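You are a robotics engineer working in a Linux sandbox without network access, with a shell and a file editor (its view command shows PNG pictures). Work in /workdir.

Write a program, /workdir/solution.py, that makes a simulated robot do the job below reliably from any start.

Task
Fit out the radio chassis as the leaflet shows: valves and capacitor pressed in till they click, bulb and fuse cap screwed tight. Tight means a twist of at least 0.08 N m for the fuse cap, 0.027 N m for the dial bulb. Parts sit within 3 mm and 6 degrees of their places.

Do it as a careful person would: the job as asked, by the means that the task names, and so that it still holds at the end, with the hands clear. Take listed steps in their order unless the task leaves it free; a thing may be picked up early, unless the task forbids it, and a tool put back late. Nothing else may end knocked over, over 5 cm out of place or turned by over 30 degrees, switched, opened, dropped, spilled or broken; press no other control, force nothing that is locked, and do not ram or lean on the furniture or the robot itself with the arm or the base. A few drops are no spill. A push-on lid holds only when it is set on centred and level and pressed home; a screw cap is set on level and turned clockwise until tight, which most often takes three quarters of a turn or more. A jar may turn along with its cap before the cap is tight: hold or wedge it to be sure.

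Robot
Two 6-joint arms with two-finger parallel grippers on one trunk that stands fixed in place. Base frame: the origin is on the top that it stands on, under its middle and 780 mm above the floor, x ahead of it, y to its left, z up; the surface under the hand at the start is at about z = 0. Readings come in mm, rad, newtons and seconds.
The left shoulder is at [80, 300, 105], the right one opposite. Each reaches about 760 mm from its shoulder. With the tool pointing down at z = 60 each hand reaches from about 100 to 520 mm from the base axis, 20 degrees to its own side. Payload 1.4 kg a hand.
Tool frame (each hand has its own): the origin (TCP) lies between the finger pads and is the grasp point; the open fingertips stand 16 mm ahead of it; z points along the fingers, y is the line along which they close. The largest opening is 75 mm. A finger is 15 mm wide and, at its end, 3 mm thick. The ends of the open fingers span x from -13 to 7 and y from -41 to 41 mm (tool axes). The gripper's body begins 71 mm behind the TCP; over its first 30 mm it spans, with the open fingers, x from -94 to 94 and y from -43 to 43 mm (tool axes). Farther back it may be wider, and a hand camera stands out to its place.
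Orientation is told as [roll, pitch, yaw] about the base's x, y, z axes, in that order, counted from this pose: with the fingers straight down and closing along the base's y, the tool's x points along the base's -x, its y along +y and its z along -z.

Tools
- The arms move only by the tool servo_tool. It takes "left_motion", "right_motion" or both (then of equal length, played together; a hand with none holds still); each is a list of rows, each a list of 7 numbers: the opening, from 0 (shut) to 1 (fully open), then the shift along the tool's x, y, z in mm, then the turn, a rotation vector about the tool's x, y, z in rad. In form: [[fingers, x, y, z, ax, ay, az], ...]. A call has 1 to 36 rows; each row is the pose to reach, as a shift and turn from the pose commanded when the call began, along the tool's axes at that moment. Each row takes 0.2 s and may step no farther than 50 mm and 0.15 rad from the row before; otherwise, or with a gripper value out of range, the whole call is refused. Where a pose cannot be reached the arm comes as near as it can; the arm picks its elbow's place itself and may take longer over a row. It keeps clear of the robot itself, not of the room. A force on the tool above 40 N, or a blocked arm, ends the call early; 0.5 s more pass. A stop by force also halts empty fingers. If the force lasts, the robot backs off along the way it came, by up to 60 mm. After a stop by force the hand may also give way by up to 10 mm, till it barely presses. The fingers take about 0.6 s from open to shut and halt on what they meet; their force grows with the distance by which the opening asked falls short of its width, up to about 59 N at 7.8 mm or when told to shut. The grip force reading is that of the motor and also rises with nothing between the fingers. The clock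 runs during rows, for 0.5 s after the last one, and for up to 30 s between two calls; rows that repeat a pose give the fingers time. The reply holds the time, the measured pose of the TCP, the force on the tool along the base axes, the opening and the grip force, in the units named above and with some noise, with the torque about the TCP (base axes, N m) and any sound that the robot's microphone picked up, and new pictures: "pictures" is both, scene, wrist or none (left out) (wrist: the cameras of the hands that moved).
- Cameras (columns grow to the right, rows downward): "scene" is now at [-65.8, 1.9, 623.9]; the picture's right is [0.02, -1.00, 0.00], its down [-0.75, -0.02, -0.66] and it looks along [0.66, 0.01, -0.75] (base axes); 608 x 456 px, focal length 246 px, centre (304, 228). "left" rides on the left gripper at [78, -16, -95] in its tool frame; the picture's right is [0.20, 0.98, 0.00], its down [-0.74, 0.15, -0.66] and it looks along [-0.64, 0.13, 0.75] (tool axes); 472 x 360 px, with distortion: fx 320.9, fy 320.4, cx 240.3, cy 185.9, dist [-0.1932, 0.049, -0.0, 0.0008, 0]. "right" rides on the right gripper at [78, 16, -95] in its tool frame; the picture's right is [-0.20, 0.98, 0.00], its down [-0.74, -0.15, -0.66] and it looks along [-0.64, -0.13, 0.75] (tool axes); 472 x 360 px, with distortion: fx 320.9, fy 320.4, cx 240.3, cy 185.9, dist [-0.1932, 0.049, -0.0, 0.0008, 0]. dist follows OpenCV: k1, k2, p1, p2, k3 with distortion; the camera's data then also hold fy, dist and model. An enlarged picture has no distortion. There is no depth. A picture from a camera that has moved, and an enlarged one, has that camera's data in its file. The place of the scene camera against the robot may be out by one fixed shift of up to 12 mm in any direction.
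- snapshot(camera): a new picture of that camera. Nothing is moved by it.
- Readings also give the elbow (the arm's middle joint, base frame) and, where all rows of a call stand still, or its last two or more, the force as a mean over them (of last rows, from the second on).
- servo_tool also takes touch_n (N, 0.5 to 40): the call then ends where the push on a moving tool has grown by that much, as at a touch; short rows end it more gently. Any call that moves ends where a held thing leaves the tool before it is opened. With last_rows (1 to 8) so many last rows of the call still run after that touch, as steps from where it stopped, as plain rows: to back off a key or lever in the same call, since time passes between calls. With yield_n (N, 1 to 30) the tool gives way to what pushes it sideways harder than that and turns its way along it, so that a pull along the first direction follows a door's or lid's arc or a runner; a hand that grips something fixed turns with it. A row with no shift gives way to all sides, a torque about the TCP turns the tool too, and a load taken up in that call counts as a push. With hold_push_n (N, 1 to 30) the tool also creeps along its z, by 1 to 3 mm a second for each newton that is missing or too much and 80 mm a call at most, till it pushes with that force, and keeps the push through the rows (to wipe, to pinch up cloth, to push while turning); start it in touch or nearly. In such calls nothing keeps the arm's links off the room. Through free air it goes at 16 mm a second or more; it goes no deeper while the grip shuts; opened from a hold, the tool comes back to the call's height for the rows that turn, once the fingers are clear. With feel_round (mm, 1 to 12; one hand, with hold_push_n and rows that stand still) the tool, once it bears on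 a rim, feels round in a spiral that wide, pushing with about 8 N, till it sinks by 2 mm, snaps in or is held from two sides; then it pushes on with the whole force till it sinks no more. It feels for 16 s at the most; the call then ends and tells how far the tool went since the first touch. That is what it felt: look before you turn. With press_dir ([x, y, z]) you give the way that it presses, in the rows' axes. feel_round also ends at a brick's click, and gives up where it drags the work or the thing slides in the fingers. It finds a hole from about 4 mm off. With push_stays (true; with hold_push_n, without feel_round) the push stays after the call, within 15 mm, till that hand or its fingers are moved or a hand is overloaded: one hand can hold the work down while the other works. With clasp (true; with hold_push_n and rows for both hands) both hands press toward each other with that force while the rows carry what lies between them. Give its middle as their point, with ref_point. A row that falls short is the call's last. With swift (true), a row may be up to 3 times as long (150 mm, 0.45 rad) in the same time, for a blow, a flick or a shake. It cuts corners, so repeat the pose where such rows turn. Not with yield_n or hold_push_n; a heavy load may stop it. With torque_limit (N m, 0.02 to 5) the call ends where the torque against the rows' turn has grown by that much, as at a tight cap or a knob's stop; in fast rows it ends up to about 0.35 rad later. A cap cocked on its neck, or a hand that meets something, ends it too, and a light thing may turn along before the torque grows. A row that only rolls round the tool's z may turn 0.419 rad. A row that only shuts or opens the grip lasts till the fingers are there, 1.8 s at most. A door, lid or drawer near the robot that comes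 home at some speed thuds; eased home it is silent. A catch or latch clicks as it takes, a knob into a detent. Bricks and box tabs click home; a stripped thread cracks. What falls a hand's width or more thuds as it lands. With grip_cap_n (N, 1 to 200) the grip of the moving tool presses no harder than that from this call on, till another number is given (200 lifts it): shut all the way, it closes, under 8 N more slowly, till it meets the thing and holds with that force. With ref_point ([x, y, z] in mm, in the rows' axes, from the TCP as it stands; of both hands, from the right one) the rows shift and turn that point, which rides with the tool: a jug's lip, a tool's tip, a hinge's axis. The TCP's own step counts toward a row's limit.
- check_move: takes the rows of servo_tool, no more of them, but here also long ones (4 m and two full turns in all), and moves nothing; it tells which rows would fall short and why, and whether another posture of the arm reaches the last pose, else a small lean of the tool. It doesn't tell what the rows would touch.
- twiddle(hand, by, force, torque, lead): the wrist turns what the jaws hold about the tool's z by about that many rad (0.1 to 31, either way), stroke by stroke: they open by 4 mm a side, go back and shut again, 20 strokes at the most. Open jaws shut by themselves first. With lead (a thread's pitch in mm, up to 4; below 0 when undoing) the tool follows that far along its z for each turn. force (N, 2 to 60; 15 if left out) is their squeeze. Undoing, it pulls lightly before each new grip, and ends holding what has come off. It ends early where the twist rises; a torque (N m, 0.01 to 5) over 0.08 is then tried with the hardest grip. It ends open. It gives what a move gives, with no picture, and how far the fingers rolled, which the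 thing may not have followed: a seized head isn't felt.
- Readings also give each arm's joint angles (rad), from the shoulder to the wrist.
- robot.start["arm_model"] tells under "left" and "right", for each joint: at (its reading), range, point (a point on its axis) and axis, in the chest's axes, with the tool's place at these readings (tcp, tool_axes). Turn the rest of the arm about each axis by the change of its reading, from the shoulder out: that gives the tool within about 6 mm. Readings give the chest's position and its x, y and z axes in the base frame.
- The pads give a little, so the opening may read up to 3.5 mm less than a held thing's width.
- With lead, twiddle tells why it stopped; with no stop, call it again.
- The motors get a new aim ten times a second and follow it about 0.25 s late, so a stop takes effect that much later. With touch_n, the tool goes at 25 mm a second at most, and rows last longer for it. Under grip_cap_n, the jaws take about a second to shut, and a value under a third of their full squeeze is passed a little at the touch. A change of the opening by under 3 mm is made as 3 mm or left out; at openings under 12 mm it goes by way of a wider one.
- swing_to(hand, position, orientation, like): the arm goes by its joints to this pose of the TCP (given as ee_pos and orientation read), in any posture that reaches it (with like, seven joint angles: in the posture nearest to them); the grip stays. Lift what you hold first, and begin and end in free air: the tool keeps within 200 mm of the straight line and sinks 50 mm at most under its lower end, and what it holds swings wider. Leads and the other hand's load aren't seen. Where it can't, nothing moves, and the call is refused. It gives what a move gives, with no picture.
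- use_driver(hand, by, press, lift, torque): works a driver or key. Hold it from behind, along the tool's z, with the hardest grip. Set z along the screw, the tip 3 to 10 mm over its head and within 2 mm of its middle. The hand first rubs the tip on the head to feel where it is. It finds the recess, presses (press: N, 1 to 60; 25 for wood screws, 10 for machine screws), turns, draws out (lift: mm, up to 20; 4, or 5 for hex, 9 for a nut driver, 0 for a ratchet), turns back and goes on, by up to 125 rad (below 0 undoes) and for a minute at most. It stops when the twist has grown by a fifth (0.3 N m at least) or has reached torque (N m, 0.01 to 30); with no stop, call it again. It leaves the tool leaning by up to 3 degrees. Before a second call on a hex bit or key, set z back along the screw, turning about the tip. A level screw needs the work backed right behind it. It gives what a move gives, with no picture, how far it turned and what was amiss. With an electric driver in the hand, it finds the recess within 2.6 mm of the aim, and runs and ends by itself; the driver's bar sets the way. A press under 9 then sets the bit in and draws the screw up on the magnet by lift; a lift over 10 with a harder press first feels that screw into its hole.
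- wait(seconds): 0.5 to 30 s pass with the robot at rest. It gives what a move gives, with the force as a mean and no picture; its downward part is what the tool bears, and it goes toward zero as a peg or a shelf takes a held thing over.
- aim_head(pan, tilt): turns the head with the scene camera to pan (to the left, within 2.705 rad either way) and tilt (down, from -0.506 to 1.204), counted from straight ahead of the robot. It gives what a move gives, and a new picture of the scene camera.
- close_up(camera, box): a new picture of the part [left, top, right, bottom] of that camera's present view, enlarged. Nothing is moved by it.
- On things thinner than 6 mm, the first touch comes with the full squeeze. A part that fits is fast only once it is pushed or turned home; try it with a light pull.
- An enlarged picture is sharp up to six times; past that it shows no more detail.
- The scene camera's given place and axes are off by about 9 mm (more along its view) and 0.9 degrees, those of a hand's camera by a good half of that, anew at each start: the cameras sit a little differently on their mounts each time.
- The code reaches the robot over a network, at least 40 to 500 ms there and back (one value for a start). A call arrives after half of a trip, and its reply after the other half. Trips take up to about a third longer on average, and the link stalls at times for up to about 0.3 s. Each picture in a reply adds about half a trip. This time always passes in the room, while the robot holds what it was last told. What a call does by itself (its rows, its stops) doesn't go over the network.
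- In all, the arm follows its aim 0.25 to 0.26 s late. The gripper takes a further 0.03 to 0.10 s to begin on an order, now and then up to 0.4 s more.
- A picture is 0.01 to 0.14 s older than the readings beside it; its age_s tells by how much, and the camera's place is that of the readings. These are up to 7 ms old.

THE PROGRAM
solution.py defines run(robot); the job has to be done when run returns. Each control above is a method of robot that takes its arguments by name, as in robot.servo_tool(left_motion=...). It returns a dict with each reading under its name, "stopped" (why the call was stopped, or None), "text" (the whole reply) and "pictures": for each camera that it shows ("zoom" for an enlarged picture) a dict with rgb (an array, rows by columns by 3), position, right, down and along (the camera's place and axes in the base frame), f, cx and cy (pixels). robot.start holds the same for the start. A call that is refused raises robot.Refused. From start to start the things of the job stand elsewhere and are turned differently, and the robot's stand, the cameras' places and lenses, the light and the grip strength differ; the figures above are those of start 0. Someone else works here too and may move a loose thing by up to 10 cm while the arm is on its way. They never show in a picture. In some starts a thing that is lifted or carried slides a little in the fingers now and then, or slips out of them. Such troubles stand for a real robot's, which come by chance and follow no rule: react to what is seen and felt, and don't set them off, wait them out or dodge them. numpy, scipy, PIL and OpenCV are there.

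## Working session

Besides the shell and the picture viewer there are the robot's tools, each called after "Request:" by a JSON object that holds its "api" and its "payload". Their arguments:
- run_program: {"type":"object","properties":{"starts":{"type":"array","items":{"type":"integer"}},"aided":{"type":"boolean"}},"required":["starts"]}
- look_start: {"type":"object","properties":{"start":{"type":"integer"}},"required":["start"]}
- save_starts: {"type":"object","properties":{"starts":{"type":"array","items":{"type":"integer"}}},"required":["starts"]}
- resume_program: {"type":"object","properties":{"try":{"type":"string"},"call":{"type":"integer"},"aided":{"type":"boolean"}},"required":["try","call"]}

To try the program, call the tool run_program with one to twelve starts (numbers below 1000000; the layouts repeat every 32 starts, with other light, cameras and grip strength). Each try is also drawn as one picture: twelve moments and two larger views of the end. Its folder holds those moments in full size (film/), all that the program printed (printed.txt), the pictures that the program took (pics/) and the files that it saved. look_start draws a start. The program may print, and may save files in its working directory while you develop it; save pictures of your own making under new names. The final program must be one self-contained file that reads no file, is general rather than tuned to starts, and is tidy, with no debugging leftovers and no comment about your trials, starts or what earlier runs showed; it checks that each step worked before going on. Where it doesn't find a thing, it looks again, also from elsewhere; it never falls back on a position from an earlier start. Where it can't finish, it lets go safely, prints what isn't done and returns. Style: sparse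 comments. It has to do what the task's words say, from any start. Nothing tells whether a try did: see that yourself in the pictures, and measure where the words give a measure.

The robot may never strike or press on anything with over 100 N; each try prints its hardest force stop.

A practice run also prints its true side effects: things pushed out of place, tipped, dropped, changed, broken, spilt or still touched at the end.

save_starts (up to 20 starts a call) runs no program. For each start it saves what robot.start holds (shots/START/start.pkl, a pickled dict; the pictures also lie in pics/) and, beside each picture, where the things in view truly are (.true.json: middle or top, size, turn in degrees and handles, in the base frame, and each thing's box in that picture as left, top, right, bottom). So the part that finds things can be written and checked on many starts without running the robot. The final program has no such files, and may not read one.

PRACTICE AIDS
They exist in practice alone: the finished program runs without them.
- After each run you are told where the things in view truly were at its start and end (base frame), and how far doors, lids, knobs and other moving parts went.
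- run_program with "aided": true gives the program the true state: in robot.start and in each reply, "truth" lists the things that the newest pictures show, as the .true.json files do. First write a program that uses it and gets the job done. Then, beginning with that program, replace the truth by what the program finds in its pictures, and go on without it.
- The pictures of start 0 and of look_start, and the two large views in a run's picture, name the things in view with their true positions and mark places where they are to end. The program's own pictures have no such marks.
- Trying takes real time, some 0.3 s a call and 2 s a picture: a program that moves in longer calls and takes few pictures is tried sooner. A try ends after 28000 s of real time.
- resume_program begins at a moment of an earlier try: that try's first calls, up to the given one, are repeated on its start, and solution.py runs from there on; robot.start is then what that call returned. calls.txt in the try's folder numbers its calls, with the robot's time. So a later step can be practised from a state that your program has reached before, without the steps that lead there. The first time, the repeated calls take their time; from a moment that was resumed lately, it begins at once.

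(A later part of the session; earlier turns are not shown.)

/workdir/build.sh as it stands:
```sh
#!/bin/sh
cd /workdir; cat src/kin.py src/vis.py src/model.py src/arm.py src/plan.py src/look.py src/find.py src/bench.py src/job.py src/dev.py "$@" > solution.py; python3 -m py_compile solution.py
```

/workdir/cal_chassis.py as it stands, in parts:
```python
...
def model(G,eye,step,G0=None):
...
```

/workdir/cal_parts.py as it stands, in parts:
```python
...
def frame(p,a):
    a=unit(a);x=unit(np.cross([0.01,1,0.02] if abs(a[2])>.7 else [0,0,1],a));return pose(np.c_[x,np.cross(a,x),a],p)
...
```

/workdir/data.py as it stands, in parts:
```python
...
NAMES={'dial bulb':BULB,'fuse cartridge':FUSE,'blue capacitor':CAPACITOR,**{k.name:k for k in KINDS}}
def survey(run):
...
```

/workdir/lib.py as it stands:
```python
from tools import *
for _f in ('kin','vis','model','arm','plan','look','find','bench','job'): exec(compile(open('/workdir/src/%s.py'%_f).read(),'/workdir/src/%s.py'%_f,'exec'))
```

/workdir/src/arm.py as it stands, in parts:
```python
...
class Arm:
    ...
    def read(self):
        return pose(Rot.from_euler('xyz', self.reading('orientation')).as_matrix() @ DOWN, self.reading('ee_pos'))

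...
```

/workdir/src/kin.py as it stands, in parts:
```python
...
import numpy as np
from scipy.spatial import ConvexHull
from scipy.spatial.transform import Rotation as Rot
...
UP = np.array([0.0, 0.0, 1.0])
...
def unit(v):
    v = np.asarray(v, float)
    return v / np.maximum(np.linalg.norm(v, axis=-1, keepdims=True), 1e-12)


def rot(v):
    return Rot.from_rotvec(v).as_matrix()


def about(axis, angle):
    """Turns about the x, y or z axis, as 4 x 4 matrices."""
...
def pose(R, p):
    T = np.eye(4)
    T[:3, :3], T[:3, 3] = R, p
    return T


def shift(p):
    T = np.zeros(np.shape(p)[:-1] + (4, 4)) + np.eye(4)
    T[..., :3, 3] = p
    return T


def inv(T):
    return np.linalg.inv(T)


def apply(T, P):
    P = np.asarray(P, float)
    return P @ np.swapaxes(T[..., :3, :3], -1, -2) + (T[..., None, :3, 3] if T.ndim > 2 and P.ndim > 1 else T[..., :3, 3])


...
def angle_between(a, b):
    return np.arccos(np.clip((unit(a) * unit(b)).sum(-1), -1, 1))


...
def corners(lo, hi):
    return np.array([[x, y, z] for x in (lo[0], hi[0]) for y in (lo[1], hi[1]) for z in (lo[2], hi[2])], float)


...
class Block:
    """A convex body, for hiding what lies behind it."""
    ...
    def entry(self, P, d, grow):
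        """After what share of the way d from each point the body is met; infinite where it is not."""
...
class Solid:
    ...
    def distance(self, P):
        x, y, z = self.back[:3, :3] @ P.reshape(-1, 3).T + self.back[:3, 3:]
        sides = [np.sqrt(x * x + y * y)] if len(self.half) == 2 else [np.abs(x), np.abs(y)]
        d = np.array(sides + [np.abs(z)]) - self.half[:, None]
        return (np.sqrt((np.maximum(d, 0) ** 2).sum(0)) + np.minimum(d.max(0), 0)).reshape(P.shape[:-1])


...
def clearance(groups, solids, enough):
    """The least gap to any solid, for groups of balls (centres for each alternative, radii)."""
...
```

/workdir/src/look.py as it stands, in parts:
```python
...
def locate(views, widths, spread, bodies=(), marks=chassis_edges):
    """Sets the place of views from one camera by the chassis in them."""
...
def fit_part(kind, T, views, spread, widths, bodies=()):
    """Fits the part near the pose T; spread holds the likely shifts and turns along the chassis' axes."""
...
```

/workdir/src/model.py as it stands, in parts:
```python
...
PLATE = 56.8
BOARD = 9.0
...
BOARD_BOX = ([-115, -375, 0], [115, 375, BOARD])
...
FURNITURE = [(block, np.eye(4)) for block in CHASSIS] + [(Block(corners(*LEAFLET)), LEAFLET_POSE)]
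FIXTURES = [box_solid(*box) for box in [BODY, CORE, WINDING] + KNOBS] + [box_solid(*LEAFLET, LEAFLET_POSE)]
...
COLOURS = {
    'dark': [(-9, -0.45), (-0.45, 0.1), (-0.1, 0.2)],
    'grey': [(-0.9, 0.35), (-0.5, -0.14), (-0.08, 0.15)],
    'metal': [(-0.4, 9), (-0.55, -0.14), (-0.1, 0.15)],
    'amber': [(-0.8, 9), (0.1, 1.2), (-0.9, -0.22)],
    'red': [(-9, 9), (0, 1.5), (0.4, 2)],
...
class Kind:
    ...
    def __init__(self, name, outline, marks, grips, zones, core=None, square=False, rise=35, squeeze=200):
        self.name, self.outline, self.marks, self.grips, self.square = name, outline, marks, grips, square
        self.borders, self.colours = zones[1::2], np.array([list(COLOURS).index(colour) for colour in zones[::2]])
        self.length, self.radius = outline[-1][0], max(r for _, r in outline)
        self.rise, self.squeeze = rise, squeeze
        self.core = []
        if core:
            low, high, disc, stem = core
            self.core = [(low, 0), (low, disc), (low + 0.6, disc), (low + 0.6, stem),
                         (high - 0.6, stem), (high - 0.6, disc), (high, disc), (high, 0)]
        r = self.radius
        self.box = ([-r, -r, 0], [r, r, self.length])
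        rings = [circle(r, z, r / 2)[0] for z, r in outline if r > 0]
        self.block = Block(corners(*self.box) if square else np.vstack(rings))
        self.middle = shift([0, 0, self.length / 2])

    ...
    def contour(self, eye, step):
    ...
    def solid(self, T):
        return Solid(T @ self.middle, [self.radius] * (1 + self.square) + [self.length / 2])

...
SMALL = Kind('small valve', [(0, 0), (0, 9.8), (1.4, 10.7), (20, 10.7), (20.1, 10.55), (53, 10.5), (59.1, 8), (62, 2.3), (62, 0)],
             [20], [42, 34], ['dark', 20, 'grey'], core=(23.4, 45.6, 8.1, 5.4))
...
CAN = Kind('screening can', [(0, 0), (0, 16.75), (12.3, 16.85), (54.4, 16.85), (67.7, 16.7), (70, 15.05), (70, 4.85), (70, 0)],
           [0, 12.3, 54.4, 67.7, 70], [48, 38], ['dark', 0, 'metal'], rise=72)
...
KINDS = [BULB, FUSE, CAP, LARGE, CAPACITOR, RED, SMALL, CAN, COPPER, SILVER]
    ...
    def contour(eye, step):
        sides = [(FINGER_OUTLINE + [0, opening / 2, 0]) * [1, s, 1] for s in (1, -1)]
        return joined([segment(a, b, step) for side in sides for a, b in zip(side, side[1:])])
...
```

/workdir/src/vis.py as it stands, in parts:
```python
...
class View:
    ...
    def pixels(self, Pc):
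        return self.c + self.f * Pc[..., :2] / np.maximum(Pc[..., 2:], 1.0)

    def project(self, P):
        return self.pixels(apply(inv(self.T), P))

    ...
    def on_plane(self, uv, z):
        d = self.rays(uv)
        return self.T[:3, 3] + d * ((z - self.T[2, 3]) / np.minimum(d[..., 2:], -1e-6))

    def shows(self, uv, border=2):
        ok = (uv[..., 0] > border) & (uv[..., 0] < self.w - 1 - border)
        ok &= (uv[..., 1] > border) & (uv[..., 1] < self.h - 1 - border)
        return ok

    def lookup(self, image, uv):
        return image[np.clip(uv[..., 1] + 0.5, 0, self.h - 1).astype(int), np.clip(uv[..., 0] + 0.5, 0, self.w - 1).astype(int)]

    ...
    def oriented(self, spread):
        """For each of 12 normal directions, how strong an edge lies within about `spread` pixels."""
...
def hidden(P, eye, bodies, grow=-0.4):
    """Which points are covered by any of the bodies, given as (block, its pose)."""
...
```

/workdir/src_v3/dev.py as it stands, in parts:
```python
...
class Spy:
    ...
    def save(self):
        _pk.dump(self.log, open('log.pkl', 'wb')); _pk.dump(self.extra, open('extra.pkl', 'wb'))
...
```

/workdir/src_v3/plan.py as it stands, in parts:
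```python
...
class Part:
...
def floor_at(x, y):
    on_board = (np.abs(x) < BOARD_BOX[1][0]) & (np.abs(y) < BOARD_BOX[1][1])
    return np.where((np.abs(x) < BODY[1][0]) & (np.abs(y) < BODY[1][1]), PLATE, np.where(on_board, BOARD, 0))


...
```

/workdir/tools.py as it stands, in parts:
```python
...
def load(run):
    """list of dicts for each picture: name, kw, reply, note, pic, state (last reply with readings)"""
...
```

View /workdir/tmp/a.png

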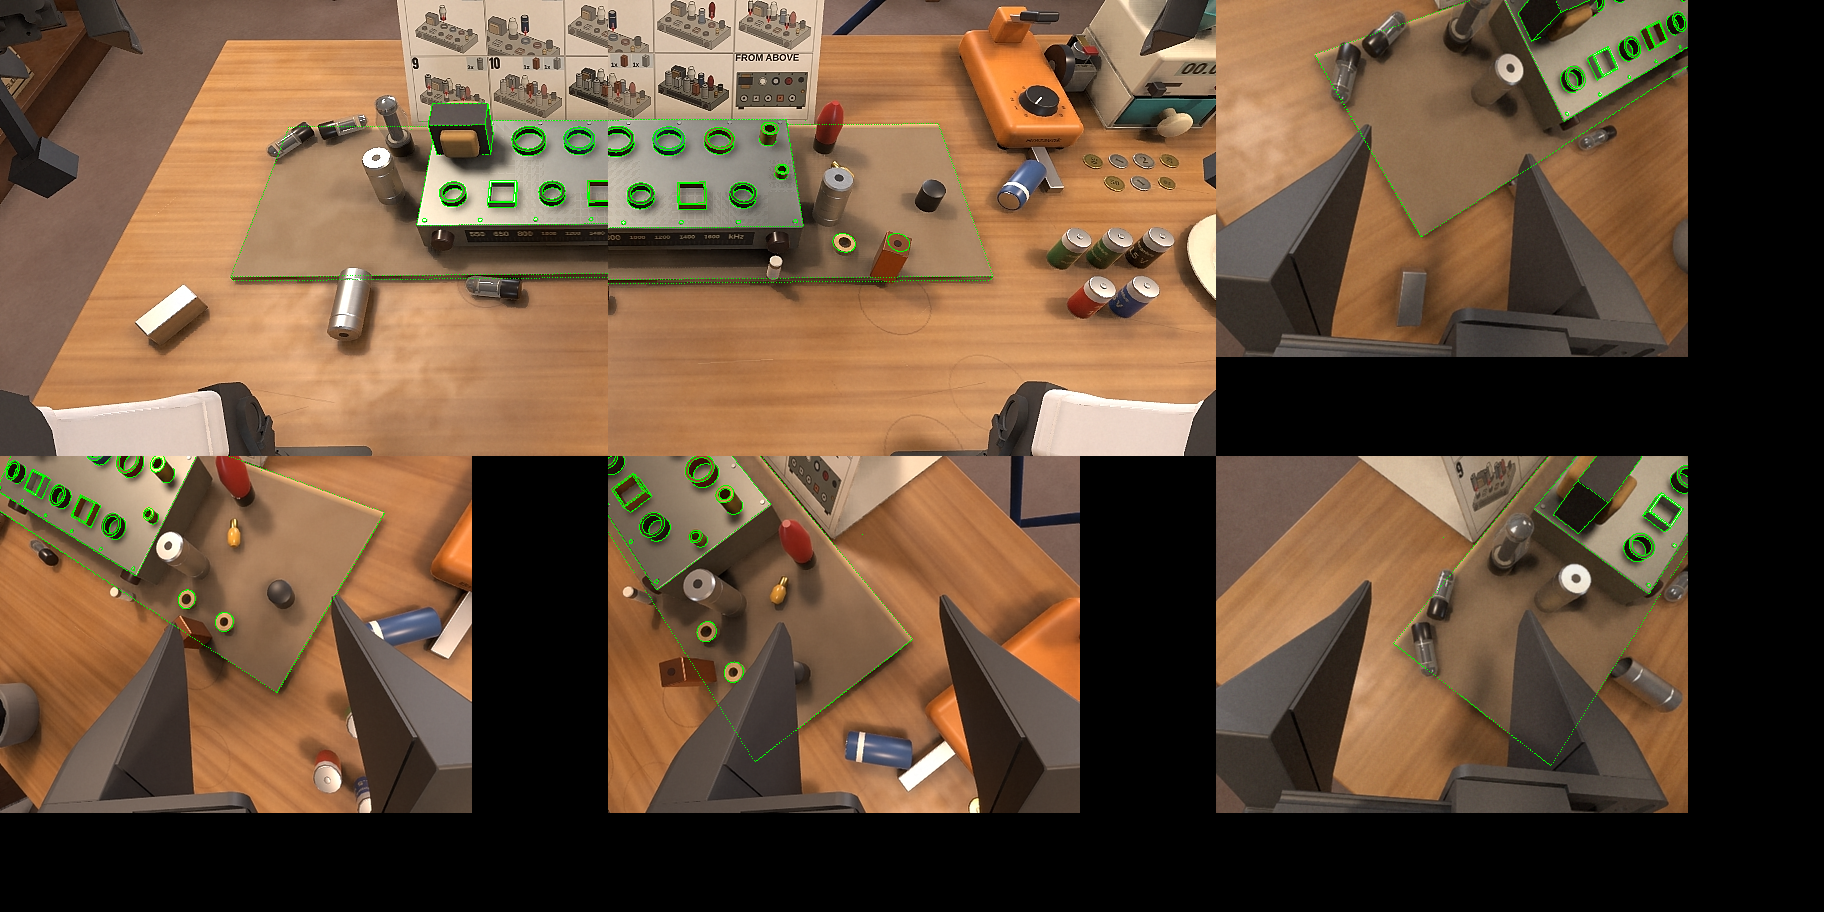

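```bash
cd /workdir && cat > src/find.py <<'E'


# ---------------------------------------------------------------- finding the parts

AREA = ([-280, -520], [230, 520])


def grid(lo, hi, step):
    return np.stack(np.meshgrid(*(np.arange(a, b + 1e-6, step) for a, b in zip(lo, hi)), indexing='ij'), -1).reshape(-1, len(lo))


def board_hue(views):
    """The board's colour in these views of one camera; all other colours are told against it."""
    P = grid([-110, -370, BOARD], [110, 370, BOARD], 8)
    found = []
    for view in views:
        uv = view.project(P)
        seen = view.shows(uv) & ~hidden(P, view.T[:3, 3], view.covers + FURNITURE, 3)
        found.append(view.lookup(view.hues(), uv[seen]))
    return np.median(np.vstack(found), 0)


def prepare(view, hue):
    """Sorts the pixels by colour, and notes how far the view reaches at each."""
    hues = view.hues() - hue.astype(np.float32)
    warmth, redness = hues[..., 1], hues[..., 2]
    maps = [np.min([np.minimum(hues[..., k] - lo, hi - hues[..., k]) / soft for k, ((lo, hi), soft) in
                    enumerate(zip(ranges, (0.3, 0.08, 0.08)))], 0) for ranges in COLOURS.values()]
    view.colours = np.stack([(255 * np.clip(m + 0.5, 0, 1)).astype(np.uint8) for m in maps], -1)
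    view.bare = (warmth > -0.09) & (warmth < 0.55) & (np.abs(redness + 0.15 * warmth) < 0.11) & (hues[..., 0] > -1.0)
    rays = view.rays(grid([0.5, 0.5], [view.h, view.w], 2)[:, ::-1]) * view.f / 0.55
    share = np.ones(len(rays))
    for block, T in FURNITURE:
        share = np.minimum(share, block.entry(apply(inv(T), view.T[:3, 3]), rays @ T[:3, :3], 2))
    view.depth = cv2.resize((share * view.f / 0.55).reshape(-1, (view.w + 1) // 2).astype(np.int16), (view.w, view.h),
                            interpolation=cv2.INTER_NEAREST)
    for block, T in view.covers:
        blank(view, block, T, 5)
    return view


def blank(view, block, T, border):
    """Takes what the body covers out of the view."""
    P = apply(inv(view.T) @ T, block.points)
    if P[:, 2].max() > 20:
        outline = [cv2.convexHull(np.round(view.pixels(np.maximum(P, [-np.inf, -np.inf, 5]))).astype(np.int32))]
        cv2.fillPoly(view.depth, outline, 0)
        cv2.polylines(view.depth, outline, True, 0, 2 * border)


class Stencil:
    """A few points of a kind's contour for each side from which it may be seen, to try many poses at once."""

    POINTS, SPOTS = 56, 10
    made = {}

    def __init__(self, kind):
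        self.kind, found = kind, []
        for rise in np.radians(np.arange(-85, 90, 10)):
            for turn in np.radians(np.arange(-37.5, 45, 15) if kind.square else [0]):
                eye = apply(kind.middle @ about(2, turn) @ about(1, -rise), [400, 0, 0])
                P, tangent = kind.contour(eye, 1.0)
                order = np.cumsum(np.linalg.norm(np.cross(tangent, unit(eye - P)), axis=1))
                chosen = np.searchsorted(order, (np.arange(self.POINTS) + 0.5) / self.POINTS * order[-1])
                found.append([P[chosen], tangent[chosen]])
        self.contours = np.array(found, np.float32)
        self.heights = (np.arange(self.SPOTS) + 0.5) / self.SPOTS * kind.length
        self.radii = np.interp(self.heights, *np.array(kind.outline).T)

    @classmethod
    def of(cls, kind):
        if kind not in cls.made:
            cls.made[kind] = cls(kind)
        return cls.made[kind]

    def tally(self, poses, view, edges):
        """For each pose, the sums of colour matches, of their weights, of edge matches and of theirs."""
        kind, T = self.kind, (inv(view.T) @ poses).astype(np.float32)
        eye = unit(np.einsum('kij,ki->kj', T[:, :3, :3], -apply(T, kind.middle[:3, 3])))
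        rise, bearing = np.arcsin(eye[:, 2]), np.arctan2(eye[:, 1], eye[:, 0])
        across = np.cross(unit(T[:, :3, 3]), T[:, :3, 2])
        P = T[:, None, :3, 3] + self.heights[:, None] * T[:, None, :3, 2]
        P = P + (0.4 * self.radii * (-1) ** np.arange(self.SPOTS))[:, None] * unit(across)[:, None]
        met = self.heights + self.radii * np.tan(rise)[:, None]
        colour = kind.colours[np.searchsorted(kind.borders, met)]
        row, column, weight = self.places(view, P, kind.radius)
        if 'metal' == list(COLOURS)[kind.colours[-1]]:
            # upright sides mirror the table
            weight = weight * np.where((poses[:, 2:3, 2] > 0.7) & (met < kind.length), 0.05, 1)
        sums = [(view.colours[row, column, colour] * weight).sum(1) / 255 / self.SPOTS, weight.mean(1)]
        if not edges:
            return sums + [0 * rise, 0 * rise]
        index, turn = np.clip(np.degrees(rise) / 10 + 9, 0, 17).astype(int), bearing
        if kind.square:
            turn = np.round(bearing / (np.pi / 2)) * np.pi / 2
            index = 6 * index + np.clip(np.degrees(bearing - turn) / 15 + 3, 0, 5).astype(int)
        P, tangent = np.moveaxis(self.contours[index] @ np.swapaxes(T[:, :3, :3] @ about(2, turn)[:, :3, :3].astype(np.float32), 1, 2)[:, None], 1, 0)
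        P = P + T[:, None, :3, 3]
        d = tangent[..., :2] * P[..., 2:] - P[..., :2] * tangent[..., 2:]
        k = np.round(np.arctan2(d[..., 0], -d[..., 1]) * 12 / np.pi).astype(int) % 12
        row, column, weight = self.places(view, P, 4)
        return sums + [(view.oriented(2)[row, column, k] * weight).mean(1) / 255, weight.mean(1)]

    @staticmethod
    def places(view, P, slack):
        uv = view.pixels(P)
        row, column = (np.clip(uv[..., k] + 0.5, 0, size - 1).astype(int) for k, size in ((1, view.h), (0, view.w)))
        return row, column, (view.shows(uv) & (P[..., 2] > 30) & (P[..., 2] < view.depth[row, column] + slack)).astype(np.float32)

    def match(self, poses, views, edges=True):
        """How well the colours and the edges agree with each pose, in 0..1, and how many views' worth show it."""
        sums, middles = np.zeros((4, len(poses))), apply(poses, self.kind.middle[:3, 3])
        for view in views:
            P = apply(inv(view.T), middles)
            near = np.flatnonzero(view.shows(view.pixels(P), -20) & (P[:, 2] > 30) & (P[:, 2] < view.f / 0.5))
            for chunk in np.array_split(near, len(near) // 2000 + 1) if len(near) else []:
                sums[:, chunk] += self.tally(poses[chunk], view, edges)
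        return (sums[0] + 0.03) / (sums[1] + 0.15), (sums[2] + 0.06) / (sums[3] + 0.3), sums[3 if edges else 1]

    def score(self, poses, views):
        colour, edge, _ = self.match(poses, views)
        return 0.35 * colour + 0.65 * edge

    def climb(self, T, views, spread, frame=np.eye(3), rounds=(1, 0.6, 0.35, 0.2), count=120):
        """The best pose round about, and its score; spread holds shifts and turns along the frame's axes."""
        rng, middle = np.random.default_rng(0), self.kind.middle
        for scale in rounds:
            x = rng.normal(size=(count, 2, 3)) * np.reshape(spread, (2, 3)) * scale @ frame.T
            x[0] = 0
            poses = np.tile(T @ middle, (count, 1, 1))
            poses[:, :3, :3], poses[:, :3, 3] = rot(x[:, 1]) @ poses[:, :3, :3], poses[:, :3, 3] + x[:, 0]
            poses = poses @ inv(middle)
            score = self.score(poses, views)
            T = poses[score.argmax()]
        return T, score.max()


def flipped(kind, T):
    return T @ kind.middle @ about(0, np.pi) @ inv(kind.middle)


def leeway(kind, T):
    """How a resting part may differ from a rough pose."""
    if abs(T[2, 2]) > 0.8:
        return np.array([3, 3, 0.8, 0.005, 0.005, 0.2])
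    ends = apply(T, [[x, y, z] for x in (-12, 12) for y in (-12, 12) for z in (-5, kind.length + 5)])
    floors = floor_at(ends[:, 0], ends[:, 1])
    return np.array([3, 3, 1, 0.03, 0.03, 0.12] if floors.min() == floors.max() < PLATE else [3, 3, 4, 0.15, 0.15, 0.12])


def candidates(kind, views, solids, area, count=8):
    """The likeliest resting poses of a part of this kind."""
    stencil, xy = Stencil.of(kind), grid(*area, 4.0)
    spots = np.c_[xy, floor_at(*xy.T)]
    found = []
    for tilt, turns in [(0, np.arange(0, 1.57, 0.26) if kind.square else [0]), (np.pi / 2, np.arange(0, 6.28, np.pi / 15))]:
        height = kind.radius if tilt else kind.length / 2
        shapes = shift(height * UP) @ about(2, np.array(turns, float)) @ about(1, tilt) @ inv(kind.middle)
        probes = [shift(spots) @ shape for shape in shapes[::8]]
        seeds = spots[np.max([stencil.match(poses, views, False)[0] for poses in probes], 0) > 0.35]
        seeds = seeds[np.min([solid.distance((seeds + height * UP).astype(np.float32)) for solid in solids], 0) > kind.radius - 7]
        if not len(seeds):
            continue
        scores = np.array([stencil.score(shift(seeds) @ shape, views) for shape in shapes])
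        for _ in range(count):
            turn, k = np.unravel_index(scores.argmax(), scores.shape)
            if scores[turn, k] > 0.35:
                T = shift(seeds[k]) @ shapes[turn]
                found += [stencil.climb(way, views, leeway(kind, T)) for way in ([T, flipped(kind, T)] if tilt else [T])]
            scores[:, np.linalg.norm(seeds - seeds[k], axis=1) < 15] = 0
    return sorted(found, key=lambda f: -f[1])
E
cat >> data.py <<'E'
def ready(run):
    ov,hi,hand,truth=survey(run);gt=[(NAMES[n],T) for n,T in pickle.load(open('runs/%s/gt.pkl'%run,'rb'))] if os.path.exists('runs/%s/gt.pkl'%run) else None
    locate(ov+hi,[3,2,1],(4,.006),marks=landmarks)
    for v in hand:locate([v],[3,2,1],(2,.005),marks=landmarks)
    for cam in('scene','left','right'):
        vs=[v for v in ov+hand if v.tag==cam];h=board_hue(vs)
        for v in vs:prepare(v,h)
    return ov,hi,hand,truth,gt
E
cat > t_find.py <<'E'
from data import *
import time
for run in sys.argv[1:]:
    t=time.time();ov,hi,hand,truth,gt=ready(run);views=ov+hand;print(run,'%.0fs'%(time.time()-t));out=[]
    for kind in KINDS:
        t=time.time();c=candidates(kind,views,FIXTURES,AREA);st=Stencil.of(kind);good={};bad=[]
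        for T,s in c:
            m=(T@kind.middle)[:3,3];col,e,n=[x[0] for x in st.match(T[None],views)];tag='clutter'
            for i,(k,G) in enumerate(gt):
                if k is kind and np.linalg.norm((G@k.middle)[:3,3]-m)<6 and abs(G[:3,2]@T[:3,2])>.95: tag=i if G[:3,2]@T[:3,2]>0 else 'flip';break
                if k.solid(G).distance(m[None].astype(np.float32))[0]<kind.radius-5:tag='on '+k.name
            out.append((kind.name,tag,s,col,e,n,T))
            if isinstance(tag,int):good.setdefault(tag,'%.2f(%.2f %.2f %.0f)'%(s,col,e,n))
            elif tag not in [b[0] for b in bad]:bad.append((tag,'%.2f(%.2f %.2f %.0f)'%(s,col,e,n)+(str(m.round()) if tag=='clutter' else '')))
        print(' %-13s %2.0fs'%(kind.name,time.time()-t),*good.values(),'MISSING' if len(good)<sum(k is kind for k,_ in gt) else '','|',*['%s %s'%b for b in bad[:3]])
    pickle.dump(out,open('tmp/cand_%s.pkl'%run,'wb'))
E
./py t_find.py 010_start32 > tmp/o1 & ./py t_find.py 010_start34 > tmp/o2; wait; cat tmp/o1 tmp/o2
```

```text
010_start32 4s
 bulb           6s 0.72(0.66 0.75 7)  | flip 0.65(0.64 0.65 7) on bulb 0.56(0.57 0.55 7) clutter 0.51(0.64 0.44 3)[ 144. -455.    7.]
 fuse          15s 0.86(0.88 0.85 6)  | on small valve 0.81(0.92 0.74 5) clutter 0.72(0.81 0.66 2)[-40.  83.  57.] on screening can 0.71(0.96 0.58 6)
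 fuse cap       9s 0.83(0.79 0.86 6)  | clutter 0.74(0.95 0.63 3)[ -84. -114.   18.] on small valve 0.74(0.81 0.70 6) on large valve 0.66(0.67 0.66 6)
 large valve   10s 0.70(0.79 0.65 5)  | clutter 0.62(0.82 0.52 1)[108.  17.  42.] on large valve 0.58(0.66 0.53 4)
 capacitor      5s 0.88(0.86 0.89 5)  | on capacitor 0.82(0.78 0.83 5) flip 0.77(0.87 0.71 5) clutter 0.45(0.66 0.34 0)[89.  5. 29.]
 red valve      5s 0.89(0.89 0.90 5)  | on red valve 0.63(0.83 0.52 4) clutter 0.63(0.75 0.56 4)[  82. -190.   25.]
 small valve   12s 0.78(0.89 0.71 5) 0.77(0.89 0.70 6) 0.74(0.90 0.65 6)  | on small valve 0.69(0.73 0.67 6) on large valve 0.68(0.88 0.57 5) clutter 0.63(0.79 0.55 1)[ 65. 157.  64.]
 screening can 12s 0.77(0.82 0.75 5) 0.77(0.81 0.75 6) 0.76(0.92 0.68 6)  | flip 0.77(0.92 0.69 6) clutter 0.68(0.82 0.61 2)[ 59. -18.  70.] on silver coil 0.61(0.65 0.59 4)
 copper coil    8s 0.90(0.91 0.89 7)  | on copper coil 0.81(0.95 0.73 7) clutter 0.70(0.97 0.56 4)[  90. -514.   15.]
 silver coil   14s 0.79(0.74 0.81 4)  | flip 0.79(0.74 0.81 4) on screening can 0.77(0.88 0.72 6) clutter 0.73(0.98 0.60 5)[-70. -28.  60.]
010_start34 4s
 bulb           6s 0.85(0.95 0.79 4)  | flip 0.75(0.93 0.66 4) on bulb 0.66(0.83 0.57 4) clutter 0.56(0.47 0.61 4)[  46. -129.   62.]
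 fuse          15s 0.80(0.83 0.78 6)  | on small valve 0.77(0.92 0.69 6) clutter 0.76(0.97 0.64 5)[  26. -492.    7.] on screening can 0.72(0.97 0.59 6)
 fuse cap      10s 0.79(0.70 0.85 4)  | clutter 0.70(0.94 0.57 1)[ -80. -117.   24.] on red valve 0.67(0.77 0.62 6) on small valve 0.66(0.81 0.58 6)
 large valve   13s 0.69(0.76 0.65 5)  | clutter 0.60(0.74 0.52 4)[ 82. 181.  30.] on small valve 0.57(0.79 0.46 6) on large valve 0.56(0.62 0.52 5)
 capacitor      5s 0.89(0.94 0.86 6)  | on capacitor 0.86(0.90 0.84 6) flip 0.72(0.82 0.67 6) on copper coil 0.52(0.70 0.43 5)
 red valve      5s 0.83(0.84 0.82 6)  | on red valve 0.78(0.85 0.74 6) flip 0.64(0.64 0.63 6) clutter 0.52(0.78 0.38 4)[ 53. 166.  15.]
 small valve   14s 0.81(0.92 0.76 6) 0.77(0.94 0.68 6) 0.75(0.90 0.67 5)  | on large valve 0.67(0.85 0.57 6) clutter 0.65(0.76 0.60 1)[139. -69.  31.] on fuse cap 0.65(0.82 0.56 4)
 screening can 13s 0.80(0.92 0.74 6) 0.77(0.80 0.75 6) 0.76(0.85 0.71 6)  | flip 0.80(0.93 0.73 6) on screening can 0.73(0.90 0.64 6) on silver coil 0.69(0.93 0.55 6)
 copper coil    8s 0.76(0.70 0.79 5)  | clutter 0.70(0.97 0.56 4)[  89. -517.   15.]
 silver coil   16s 0.82(0.94 0.75 6)  | on screening can 0.85(0.96 0.79 6) clutter 0.75(0.95 0.65 5)[  34. -491.   10.] on small valve 0.66(0.66 0.66 5)
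```

```bash
cd /workdir && python3 - <<'E'
p='src/find.py';s=open(p).read()
a=s.index("        across = np.cross(unit(T[:, :3, 3])");b=s.index("        if not edges:")
s=s[:a]+'''        across = unit(np.cross(T[:, :3, 3], T[:, :3, 2]))[:, None] * (-1) ** np.arange(self.SPOTS)[:, None]
        axis = T[:, None, :3, 3] + self.heights[:, None] * T[:, None, :3, 2]
        met = self.heights + self.radii * np.tan(rise)[:, None]
        colour = kind.colours[np.searchsorted(kind.borders, met)]
        row, column, weight = self.places(view, axis + 0.4 * self.radii[:, None] * across, kind.radius)
        if 'metal' == list(COLOURS)[kind.colours[-1]]:
            # upright sides mirror the table
            weight = weight * np.where((poses[:, 2:3, 2] > 0.7) & (met < kind.length), 0.05, 1)
        inside = view.colours[row, column, colour]
        row, column, clear = self.places(view, axis + (kind.radius * (1 + 0.3 * kind.square) + 4) * across, kind.radius)
        sums = [((inside - 0.7 * clear * view.colours[row, column, colour]) * weight).mean(1) / 255, weight.mean(1)]
'''+s[b:]
open(p,'w').write(s)
s=open('t_find.py').read()
s=s.replace("""            out.append(""","""            if s>c[0][1]-.13 and tag in('clutter',0,1,2,3,4,5,6,7,8,9,10,11,12,13) and tag not in good:
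                vs=[v for v in views if st.match(T[None],[v])[2][0]>.5];f=fit_part(kind,T,vs,leeway(kind,T),[2,1,.6]) if vs else None
                n=np.mean([fit_part(kind,f.T,[v],np.r_[1,1,.5,.01,.01,.01],[1,.6],FURNITURE).score for v in vs]) if vs else 0
            else:n=0
            out.append(""").replace("%.2f %.2f %.0f)","%.2f %.2f %.2f)")
open('t_find.py','w').write(s)
E
./py t_find.py 010_start32 010_start35 > tmp/o1 & ./py t_find.py 010_start34 010_start38 > tmp/o2; wait; cat tmp/o1 tmp/o2 | sed -e 's/  */ /g'
```

```text
010_start32 3s
 bulb 6s 0.72(0.66 0.75 0.72) | flip 0.65(0.64 0.65 0.00) on bulb 0.56(0.57 0.55 0.00) clutter 0.51(0.64 0.44 0.00)[ 144. -455. 7.]
 fuse 10s 0.86(0.88 0.85 0.80) | on small valve 0.72(0.75 0.71 0.00) clutter 0.71(0.87 0.62 0.00)[ 23. -491. 10.] on fuse cap 0.62(0.79 0.53 0.00)
 fuse cap 6s 0.83(0.78 0.86 0.83) | on small valve 0.69(0.77 0.64 0.00) on fuse cap 0.63(0.66 0.61 0.00) clutter 0.63(0.58 0.65 0.00)[ -84. -117. 17.]
 large valve 5s 0.66(0.68 0.65 0.61) | on small valve 0.61(0.66 0.59 0.00) clutter 0.59(0.74 0.50 0.42)[ 80. 181. 35.] on large valve 0.52(0.64 0.46 0.00)
 capacitor 6s 0.88(0.86 0.89 0.87) | on capacitor 0.82(0.78 0.83 0.00) flip 0.77(0.87 0.71 0.00)
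 red valve 5s 0.89(0.89 0.90 0.85) | clutter 0.59(0.70 0.54 0.00)[ 82. -189. 22.] on red valve 0.59(0.67 0.54 0.00)
 small valve 7s 0.77(0.89 0.70 0.60) 0.75(0.86 0.69 0.54) 0.73(0.87 0.65 0.53) | on small valve 0.66(0.66 0.67 0.00) on fuse cap 0.63(0.78 0.55 0.00) flip 0.61(0.68 0.58 0.00)
 screening can 11s 0.77(0.82 0.75 0.69) 0.77(0.81 0.75 0.71) 0.76(0.92 0.68 0.63) | flip 0.77(0.92 0.69 0.00) on screening can 0.70(0.92 0.59 0.00) clutter 0.65(0.85 0.53 0.42)[117. -35. 32.]
 copper coil 5s 0.90(0.91 0.89 0.88) | on copper coil 0.81(0.95 0.73 0.00) clutter 0.64(0.81 0.54 0.00)[ 88. -472. 14.]
 silver coil 12s 0.79(0.74 0.81 0.73) | flip 0.79(0.74 0.81 0.00) on screening can 0.77(0.88 0.72 0.00) on small valve 0.70(0.76 0.67 0.00)
010_start35 4s
 bulb 7s 0.83(0.93 0.78 0.86) | on bulb 0.73(0.85 0.67 0.00) flip 0.73(0.85 0.66 0.00) clutter 0.66(0.78 0.59 0.00)[ 112. -326. 9.]
 fuse 13s 0.84(0.81 0.86 0.83) | clutter 0.72(0.88 0.63 0.48)[ 22. -490. 10.] on small valve 0.63(0.60 0.65 0.00) on fuse cap 0.62(0.80 0.53 0.00)
 fuse cap 7s 0.81(0.68 0.88 0.87) | on small valve 0.69(0.79 0.64 0.00) clutter 0.61(0.74 0.54 0.00)[-29. 197. 19.] on large valve 0.59(0.42 0.68 0.00)
 large valve 7s 0.69(0.73 0.67 0.65) | clutter 0.57(0.70 0.51 0.39)[ 80. 181. 34.] on large valve 0.53(0.63 0.48 0.00) on small valve 0.51(0.58 0.47 0.00)
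 capacitor 5s 0.91(0.94 0.90 0.90) | on capacitor 0.89(0.90 0.88 0.00) clutter 0.49(0.61 0.43 0.00)[ 232. -198. 15.]
 red valve 6s 0.88(0.97 0.83 0.82) | on red valve 0.80(0.86 0.76 0.00) flip 0.55(0.55 0.55 0.00)
 small valve 8s 0.80(0.91 0.74 0.63) 0.75(0.90 0.67 0.59) 0.73(0.89 0.64 0.60) | on small valve 0.64(0.76 0.57 0.00) on fuse cap 0.61(0.74 0.54 0.00) on large valve 0.60(0.64 0.58 0.00)
 screening can 12s 0.81(0.90 0.77 0.70) 0.78(0.82 0.76 0.72) 0.76(0.77 0.76 0.70) | on silver coil 0.68(0.91 0.55 0.00) clutter 0.61(0.82 0.50 0.00)[112. -35. 35.]
 copper coil 7s 0.81(0.71 0.87 0.84) | clutter 0.63(0.81 0.54 0.00)[ 86. -470. 13.] on copper coil 0.53(0.43 0.58 0.00)
 silver coil 14s 0.83(0.90 0.79 0.75) | clutter 0.72(0.91 0.63 0.45)[ 34. -489. 12.] on small valve 0.66(0.70 0.64 0.00) on screening can 0.61(0.69 0.56 0.00)
010_start34 4s
 bulb 6s 0.85(0.95 0.79 0.85) | flip 0.75(0.93 0.66 0.00) on bulb 0.61(0.68 0.57 0.00) clutter 0.55(0.51 0.57 0.00)[ 45. -130. 63.]
 fuse 11s 0.80(0.83 0.78 0.65) | clutter 0.75(0.96 0.64 0.45)[ 26. -492. 7.] on small valve 0.74(0.81 0.70 0.00) on fuse cap 0.65(0.74 0.60 0.00)
 fuse cap 8s 0.79(0.70 0.85 0.77) | on small valve 0.65(0.81 0.56 0.00) on fuse cap 0.64(0.68 0.63 0.00) on red valve 0.64(0.74 0.59 0.00)
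 large valve 7s 0.59(0.54 0.62 0.63) | on large valve 0.64(0.62 0.65 0.00) on small valve 0.57(0.79 0.46 0.00) clutter 0.57(0.64 0.54 0.40)[ 82. 182. 30.]
 capacitor 5s 0.89(0.94 0.86 0.78) | on capacitor 0.80(0.84 0.78 0.00) flip 0.72(0.82 0.67 0.00) on copper coil 0.47(0.40 0.50 0.00)
 red valve 5s 0.82(0.82 0.82 0.75) | on red valve 0.79(0.84 0.76 0.00) flip 0.63(0.62 0.64 0.00)
 small valve 8s 0.77(0.81 0.75 0.65) 0.76(0.91 0.68 0.57) 0.71(0.77 0.67 0.58) | on fuse cap 0.64(0.81 0.55 0.00) clutter 0.59(0.53 0.62 0.00)[141. -69. 33.] on large valve 0.59(0.61 0.57 0.00)
 screening can 9s 0.80(0.92 0.74 0.69) 0.77(0.80 0.75 0.70) 0.76(0.85 0.71 0.58) | flip 0.80(0.93 0.73 0.00) on screening can 0.73(0.90 0.64 0.00) on silver coil 0.69(0.93 0.55 0.00)
 copper coil 6s 0.76(0.70 0.79 0.72) | clutter 0.64(0.80 0.56 0.41)[ 90. -515. 15.] on copper coil 0.55(0.63 0.51 0.00)
 silver coil 13s 0.82(0.93 0.75 0.74) | on screening can 0.85(0.96 0.79 0.00) clutter 0.75(0.95 0.65 0.34)[ 34. -491. 10.] on small valve 0.66(0.66 0.66 0.00)
010_start38 4s
 bulb 5s 0.84(0.91 0.81 0.84) | flip 0.76(0.89 0.69 0.00) on bulb 0.69(0.76 0.65 0.00) clutter 0.59(0.50 0.64 0.00)[ 47. -132. 71.]
 fuse 14s 0.80(0.83 0.79 0.66) | clutter 0.73(0.98 0.60 0.45)[ 23. -491. 9.] on small valve 0.73(0.83 0.68 0.00) on capacitor 0.58(0.82 0.45 0.00)
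 fuse cap 8s 0.79(0.69 0.85 0.76) | on small valve 0.63(0.79 0.54 0.00) clutter 0.62(0.76 0.55 0.00)[-28. 198. 18.] on fuse cap 0.62(0.64 0.60 0.00)
 large valve 8s 0.63(0.63 0.63 0.56) | clutter 0.58(0.75 0.48 0.36)[ 82. 181. 37.] on small valve 0.54(0.55 0.54 0.00) on large valve 0.50(0.62 0.44 0.00)
 capacitor 6s 0.80(0.83 0.79 0.72) | on capacitor 0.70(0.73 0.68 0.00) clutter 0.59(0.73 0.51 0.00)[ 137. -223. 10.]
 red valve 6s 0.76(0.75 0.76 0.67) | on red valve 0.73(0.75 0.72 0.00) flip 0.51(0.43 0.56 0.00) clutter 0.45(0.44 0.45 0.00)[-22. 171. 19.]
 small valve 8s 0.77(0.93 0.69 0.55) 0.76(0.88 0.70 0.58) 0.73(0.84 0.68 0.49) | on small valve 0.61(0.81 0.50 0.00) on fuse cap 0.60(0.69 0.55 0.00) clutter 0.59(0.67 0.55 0.00)[ 67. 156. 65.]
 screening can 12s 0.81(0.89 0.76 0.61) 0.77(0.82 0.74 0.63) 0.76(0.80 0.73 0.63) | on silver coil 0.66(0.72 0.62 0.00) clutter 0.63(0.86 0.50 0.00)[ -92. -501. 31.]
 copper coil 8s 0.81(0.75 0.85 0.80) | clutter 0.64(0.80 0.56 0.00)[ 90. -513. 16.] on copper coil 0.60(0.67 0.56 0.00)
 silver coil 15s 0.83(0.84 0.82 0.73) | flip 0.83(0.87 0.81 0.00) clutter 0.75(0.90 0.66 0.50)[ 35. -492. 10.] on small valve 0.66(0.60 0.70 0.00)
```

```bash
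cd /workdir && python3 - <<'E'
p='src/find.py';s=open(p).read()
s=s.replace("def candidates(kind, views, solids, area, count=8):","def candidates(kind, views, solids, area, count):")
s=s.replace("""    return sorted(found, key=lambda f: -f[1])
""","""    return sorted(found, key=lambda f: -f[1])


def appraise(kind, T, views, bodies):
    \"\"\"Fits a rough pose to the views that show it; gives the pose and how far above the usual it scores.\"\"\"
    stencil = Stencil.of(kind)
    views = [view for view in views if stencil.match(T[None], [view])[2][0] > 0.4]
    if not views:
        return T, -1.0
    T = fit_part(kind, T, views, leeway(kind, T), [2, 1, 0.6], bodies).T
    fits = [fit_part(kind, T, [view], np.r_[1, 1, 0.5, [0.01] * 3], [1, 0.6], bodies) for view in views]
    fine = np.average([fit.score for fit in fits], weights=[fit.count + 1 for fit in fits])
    return T, (fine + stencil.score(T[None], views)[0]) / 2 - kind.usual


def search(views, wanted, known, area=AREA):
    \"\"\"Finds parts of the wanted kinds in what the known parts leave of the views.\"\"\"
    wanted, parts, bodies, solids = list(wanted), [], list(FURNITURE), list(FIXTURES)

    def accept(part):
        bodies.append((part.kind.block, part.T))
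        solids.append(part.kind.solid(part.T))
        for view in views:
            blank(view, *bodies[-1], 1)

    def fits_in(kind, T):
        balls = kind.balls()
        return clearance([(apply(T, balls[:, :3])[None], balls[:, 3])], solids, 0)[0] > -7.5

    for part in known:
        accept(part)
    for _ in range(2):
        pool = []
        for kind in [kind for kind in KINDS if kind in wanted]:
            found = [f for f in candidates(kind, views, solids, area, 4 + 2 * wanted.count(kind)) if fits_in(kind, f[0])]
            pool += [(kind, *appraise(kind, T, views, bodies)) for T, score in found[:3 + 3 * wanted.count(kind)] if score > kind.usual - 0.15]
        while pool := [entry for entry in pool if entry[0] in wanted and entry[2] > -0.2 and fits_in(*entry[:2])]:
            kind, T, merit = max(pool, key=lambda entry: entry[2] + entry[0].radius * entry[0].length / 20000)
            if merit < -0.13:
                break
            parts.append(Part(kind, T))
            parts[-1].merit = merit
            wanted.remove(kind)
            accept(parts[-1])
            pool = [(k, *appraise(k, P, views, bodies)) if k in wanted and np.linalg.norm((P - T)[:3, 3]) < 130 and fits_in(k, P) else (k, P, m)
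                    for k, P, m in pool]
    return parts


class Clutter:
    \"\"\"Whatever else stands on the table: the room that no view shows bare table through.\"\"\"

    LO, HI, STEP = np.array([-250, -700, 2.5]), np.array([290, 650, 163]), 5.0

    def __init__(self, views, feet):
        shape = ((self.HI - self.LO) // self.STEP + 1).astype(int)
        free, foreign = np.zeros((2, *shape), np.uint8)
        xy = grid(self.LO[:2], self.HI[:2], self.STEP)
        bare = [cv2.morphologyEx(view.bare.astype(np.uint8), cv2.MORPH_OPEN, np.ones((3, 3))) > 0 for view in views]

        def votes(view, mask, z):
            P = apply(inv(view.T), np.c_[xy, np.full(len(xy), z)])
            row, column, seen = Stencil.places(view, P, 0)
            return (mask[row, column] & (seen > 0)).reshape(shape[:2])

        _, labels, stats, _ = cv2.connectedComponentsWithStats((sum(votes(v, b, 0) for v, b in zip(views, bare)) > 1).astype(np.uint8))
        top = np.zeros(shape[:2], np.uint8)
        cv2.fillPoly(top, [cv2.convexHull(cv2.findNonZero((labels == 1 + stats[1:, 4].argmax()).astype(np.uint8)))], 1)
        for view, mask in zip(views, bare):
            ends = view.on_plane(grid([0, 0], [view.h - 1, view.w - 1], 1)[:, ::-1], 0).reshape(view.h, view.w, 3)
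            cells = np.clip((ends[..., :2] - self.LO[:2]) / self.STEP + 0.5, 0, shape[:2] - 1).astype(int)
            strange = ~mask & (top[cells[..., 0], cells[..., 1]] > 0) & (view.depth >= view.depth.max())
            for k in range(shape[2]):
                free[..., k] += votes(view, mask, self.LO[2] + k * self.STEP)
                foreign[..., k] += votes(view, strange, self.LO[2] + k * self.STEP)
        taken = (foreign > 1) & (foreign > 4 * free)
        taken[..., :2] |= (floor_at(*xy.T) > 0).reshape(shape[0], -1, 1) & taken[..., 2:3]
        taken &= (np.linalg.norm(xy[:, None] - feet, axis=2).min(1) > 120).reshape(shape[0], -1, 1)
        taken = ndimage.binary_opening(np.logical_and.accumulate(taken, 2), np.ones((2, 2, 1)))
        self.heights = taken.sum(2) * self.STEP
        self.field = (ndimage.distance_transform_edt(~taken, self.STEP) - self.STEP / 2).astype(np.float32)
        self.give = 0.0

    def distance(self, P):
        inside = np.clip(P, self.LO, self.HI - 1)
        near = ndimage.map_coordinates(self.field, np.moveaxis((inside - self.LO) / self.STEP, -1, 0), order=1, mode='nearest')
        return near + np.linalg.norm(P - inside, axis=-1) + self.give
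""")
open(p,'w').write(s)
p='src/kin.py';s=open(p).read()
s=s.replace("from scipy.spatial import ConvexHull","from scipy import ndimage\nfrom scipy.spatial import ConvexHull");open(p,'w').write(s)
p='src/model.py';s=open(p).read()
s=s.replace("        self.rise, self.squeeze = rise, squeeze\n","        self.rise, self.squeeze = rise, squeeze\n        self.usual = 0.65 if core else 0.73 if 'metal' == zones[-1] else 0.77  # how well it matches a picture\n");open(p,'w').write(s)
E
cat > t_find.py <<'E'
from data import *
import time
ALL=KINDS+[SMALL,CAN]*2
for run in sys.argv[1:]:
    ov,hi,hand,truth,gt=ready(run);views=ov+hand;t=time.time()
    parts=search(views,ALL,[]);t1=time.time();out=[]
    for p in parts:
        k=p.kind;d,c,tilt=min((np.linalg.norm(c-p.middle),tuple(c),tilt) for kk,c,tilt,_ in truth if kk is k);w='%s %.2f'%(k.name[:3]+k.name[-1],p.merit)
        if d>2.5:w+=' OFF %.0f'%d
        e=np.degrees(np.arccos(p.T[2,2]))-tilt
        if abs(e)>4:w+=' TILT %.0f'%e
        if gt:
            G=min([G for kk,G in gt if kk is k],key=lambda G:np.linalg.norm((G@k.middle)[:3,3]-p.middle));a=np.degrees(angle_between(G[:3,2],p.T[:3,2]))
            if a>6:w+=' AXIS %.0f'%a
        out.append(w)
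    extra=pickle.load(open('runs/%s/extra.pkl'%run,'rb'));stand=extra[0][2]['stand']
    C=Clutter(views,apply(stand,[[60,300,0],[60,-300,0]])[:,:2])
    print(run,len(parts),'%.0f+%.0fs'%(t1-t,time.time()-t1),'; '.join(out),flush=True)
    pickle.dump(([(p.kind.name,p.T) for p in parts],C.field,C.heights),open('runs/%s/found.pkl'%run,'wb'))
    im=cv2.applyColorMap(np.clip(C.heights*2,0,255).astype(np.uint8),cv2.COLORMAP_JET)[...,::-1].copy();im[C.heights==0]=255;im=cv2.resize(im,None,fx=2.5,fy=2.5,interpolation=0)
    px=lambda P:np.round(((P[:,:2]-C.LO[:2])/5+.5)*2.5).astype(np.int32)[:,::-1].copy()
    for b,T in [(p.kind.block,p.T) for p in parts]+FURNITURE+[(Block(corners(*BOARD_BOX)),np.eye(4))]:cv2.polylines(im,[cv2.convexHull(px(apply(T,b.points)))],True,(0,0,0))
    Image.fromarray(im[::-1,::-1]).save('tmp/cl_%s.png'%run[-2:])
E
./py t_find.py 010_start3{2,3,4,5} > tmp/o1 & ./py t_find.py 010_start3{6,7,8,9} > tmp/o2; wait; cat tmp/o1 tmp/o2; python3 mont.py tmp/a.png 2 1 tmp/cl_3*.png
```

```text
010_start32 14 81+3s rede 0.10; copl 0.12; capr 0.10; fuse 0.09; fusp 0.05; scrn 0.01; bulb 0.07 TILT -5; lare -0.03; sill 0.02; scrn -0.01; smae 0.02; smae 0.01; smae -0.02; scrn -0.05
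010_start33 14 83+5s capr 0.10; rede 0.07; copl 0.07; sill 0.07; smae 0.07; fusp 0.06; bulb 0.06; scrn 0.00; lare -0.01; fuse 0.05; scrn -0.00; smae 0.02; scrn -0.01; smae 0.01 AXIS 7
010_start34 13 89+3s capr 0.05; bulb 0.08; smae 0.05; sill 0.05; rede 0.01; scrn 0.01; scrn 0.00; lare -0.02; smae 0.01; copl 0.01 OFF 3; smae 0.00; fusp 0.01; scrn -0.07
010_start35 14 88+4s capr 0.13; rede 0.06; fuse 0.10; copl 0.06; sill 0.06; smae 0.06; lare 0.00; fusp 0.07; scrn 0.02; bulb 0.07; scrn 0.01; scrn 0.00; smae 0.01; smae 0.00 TILT 5 AXIS 7
010_start36 14 92+4s rede 0.09; capr 0.07; sill 0.08; smae 0.05; bulb 0.06; copl 0.04; lare -0.02; smae 0.02; fusp 0.02; scrn -0.02; scrn -0.02; scrn -0.03; smae -0.00; fuse -0.00
010_start37 14 82+3s capr 0.11; copl 0.07; rede 0.04; sill 0.03; bulb 0.06; smae 0.03; scrn -0.01; scrn -0.02; fuse 0.02 AXIS 179; smae -0.01; lare -0.06; fusp -0.01; scrn -0.05; smae -0.04
010_start38 13 85+3s bulb 0.08; sill 0.04 AXIS 176; copl 0.02; capr -0.01; smae 0.01; smae 0.00; lare -0.06; scrn -0.03; scrn -0.04; scrn -0.04; rede 0.02; fusp -0.00; smae -0.06
010_start39 14 105+4s capr 0.11; bulb 0.08; copl 0.05; fuse 0.05; fusp 0.04; rede -0.00; sill 0.01; smae 0.01; scrn -0.03; scrn -0.04; scrn -0.05; lare -0.08; smae -0.07; smae -0.08
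```

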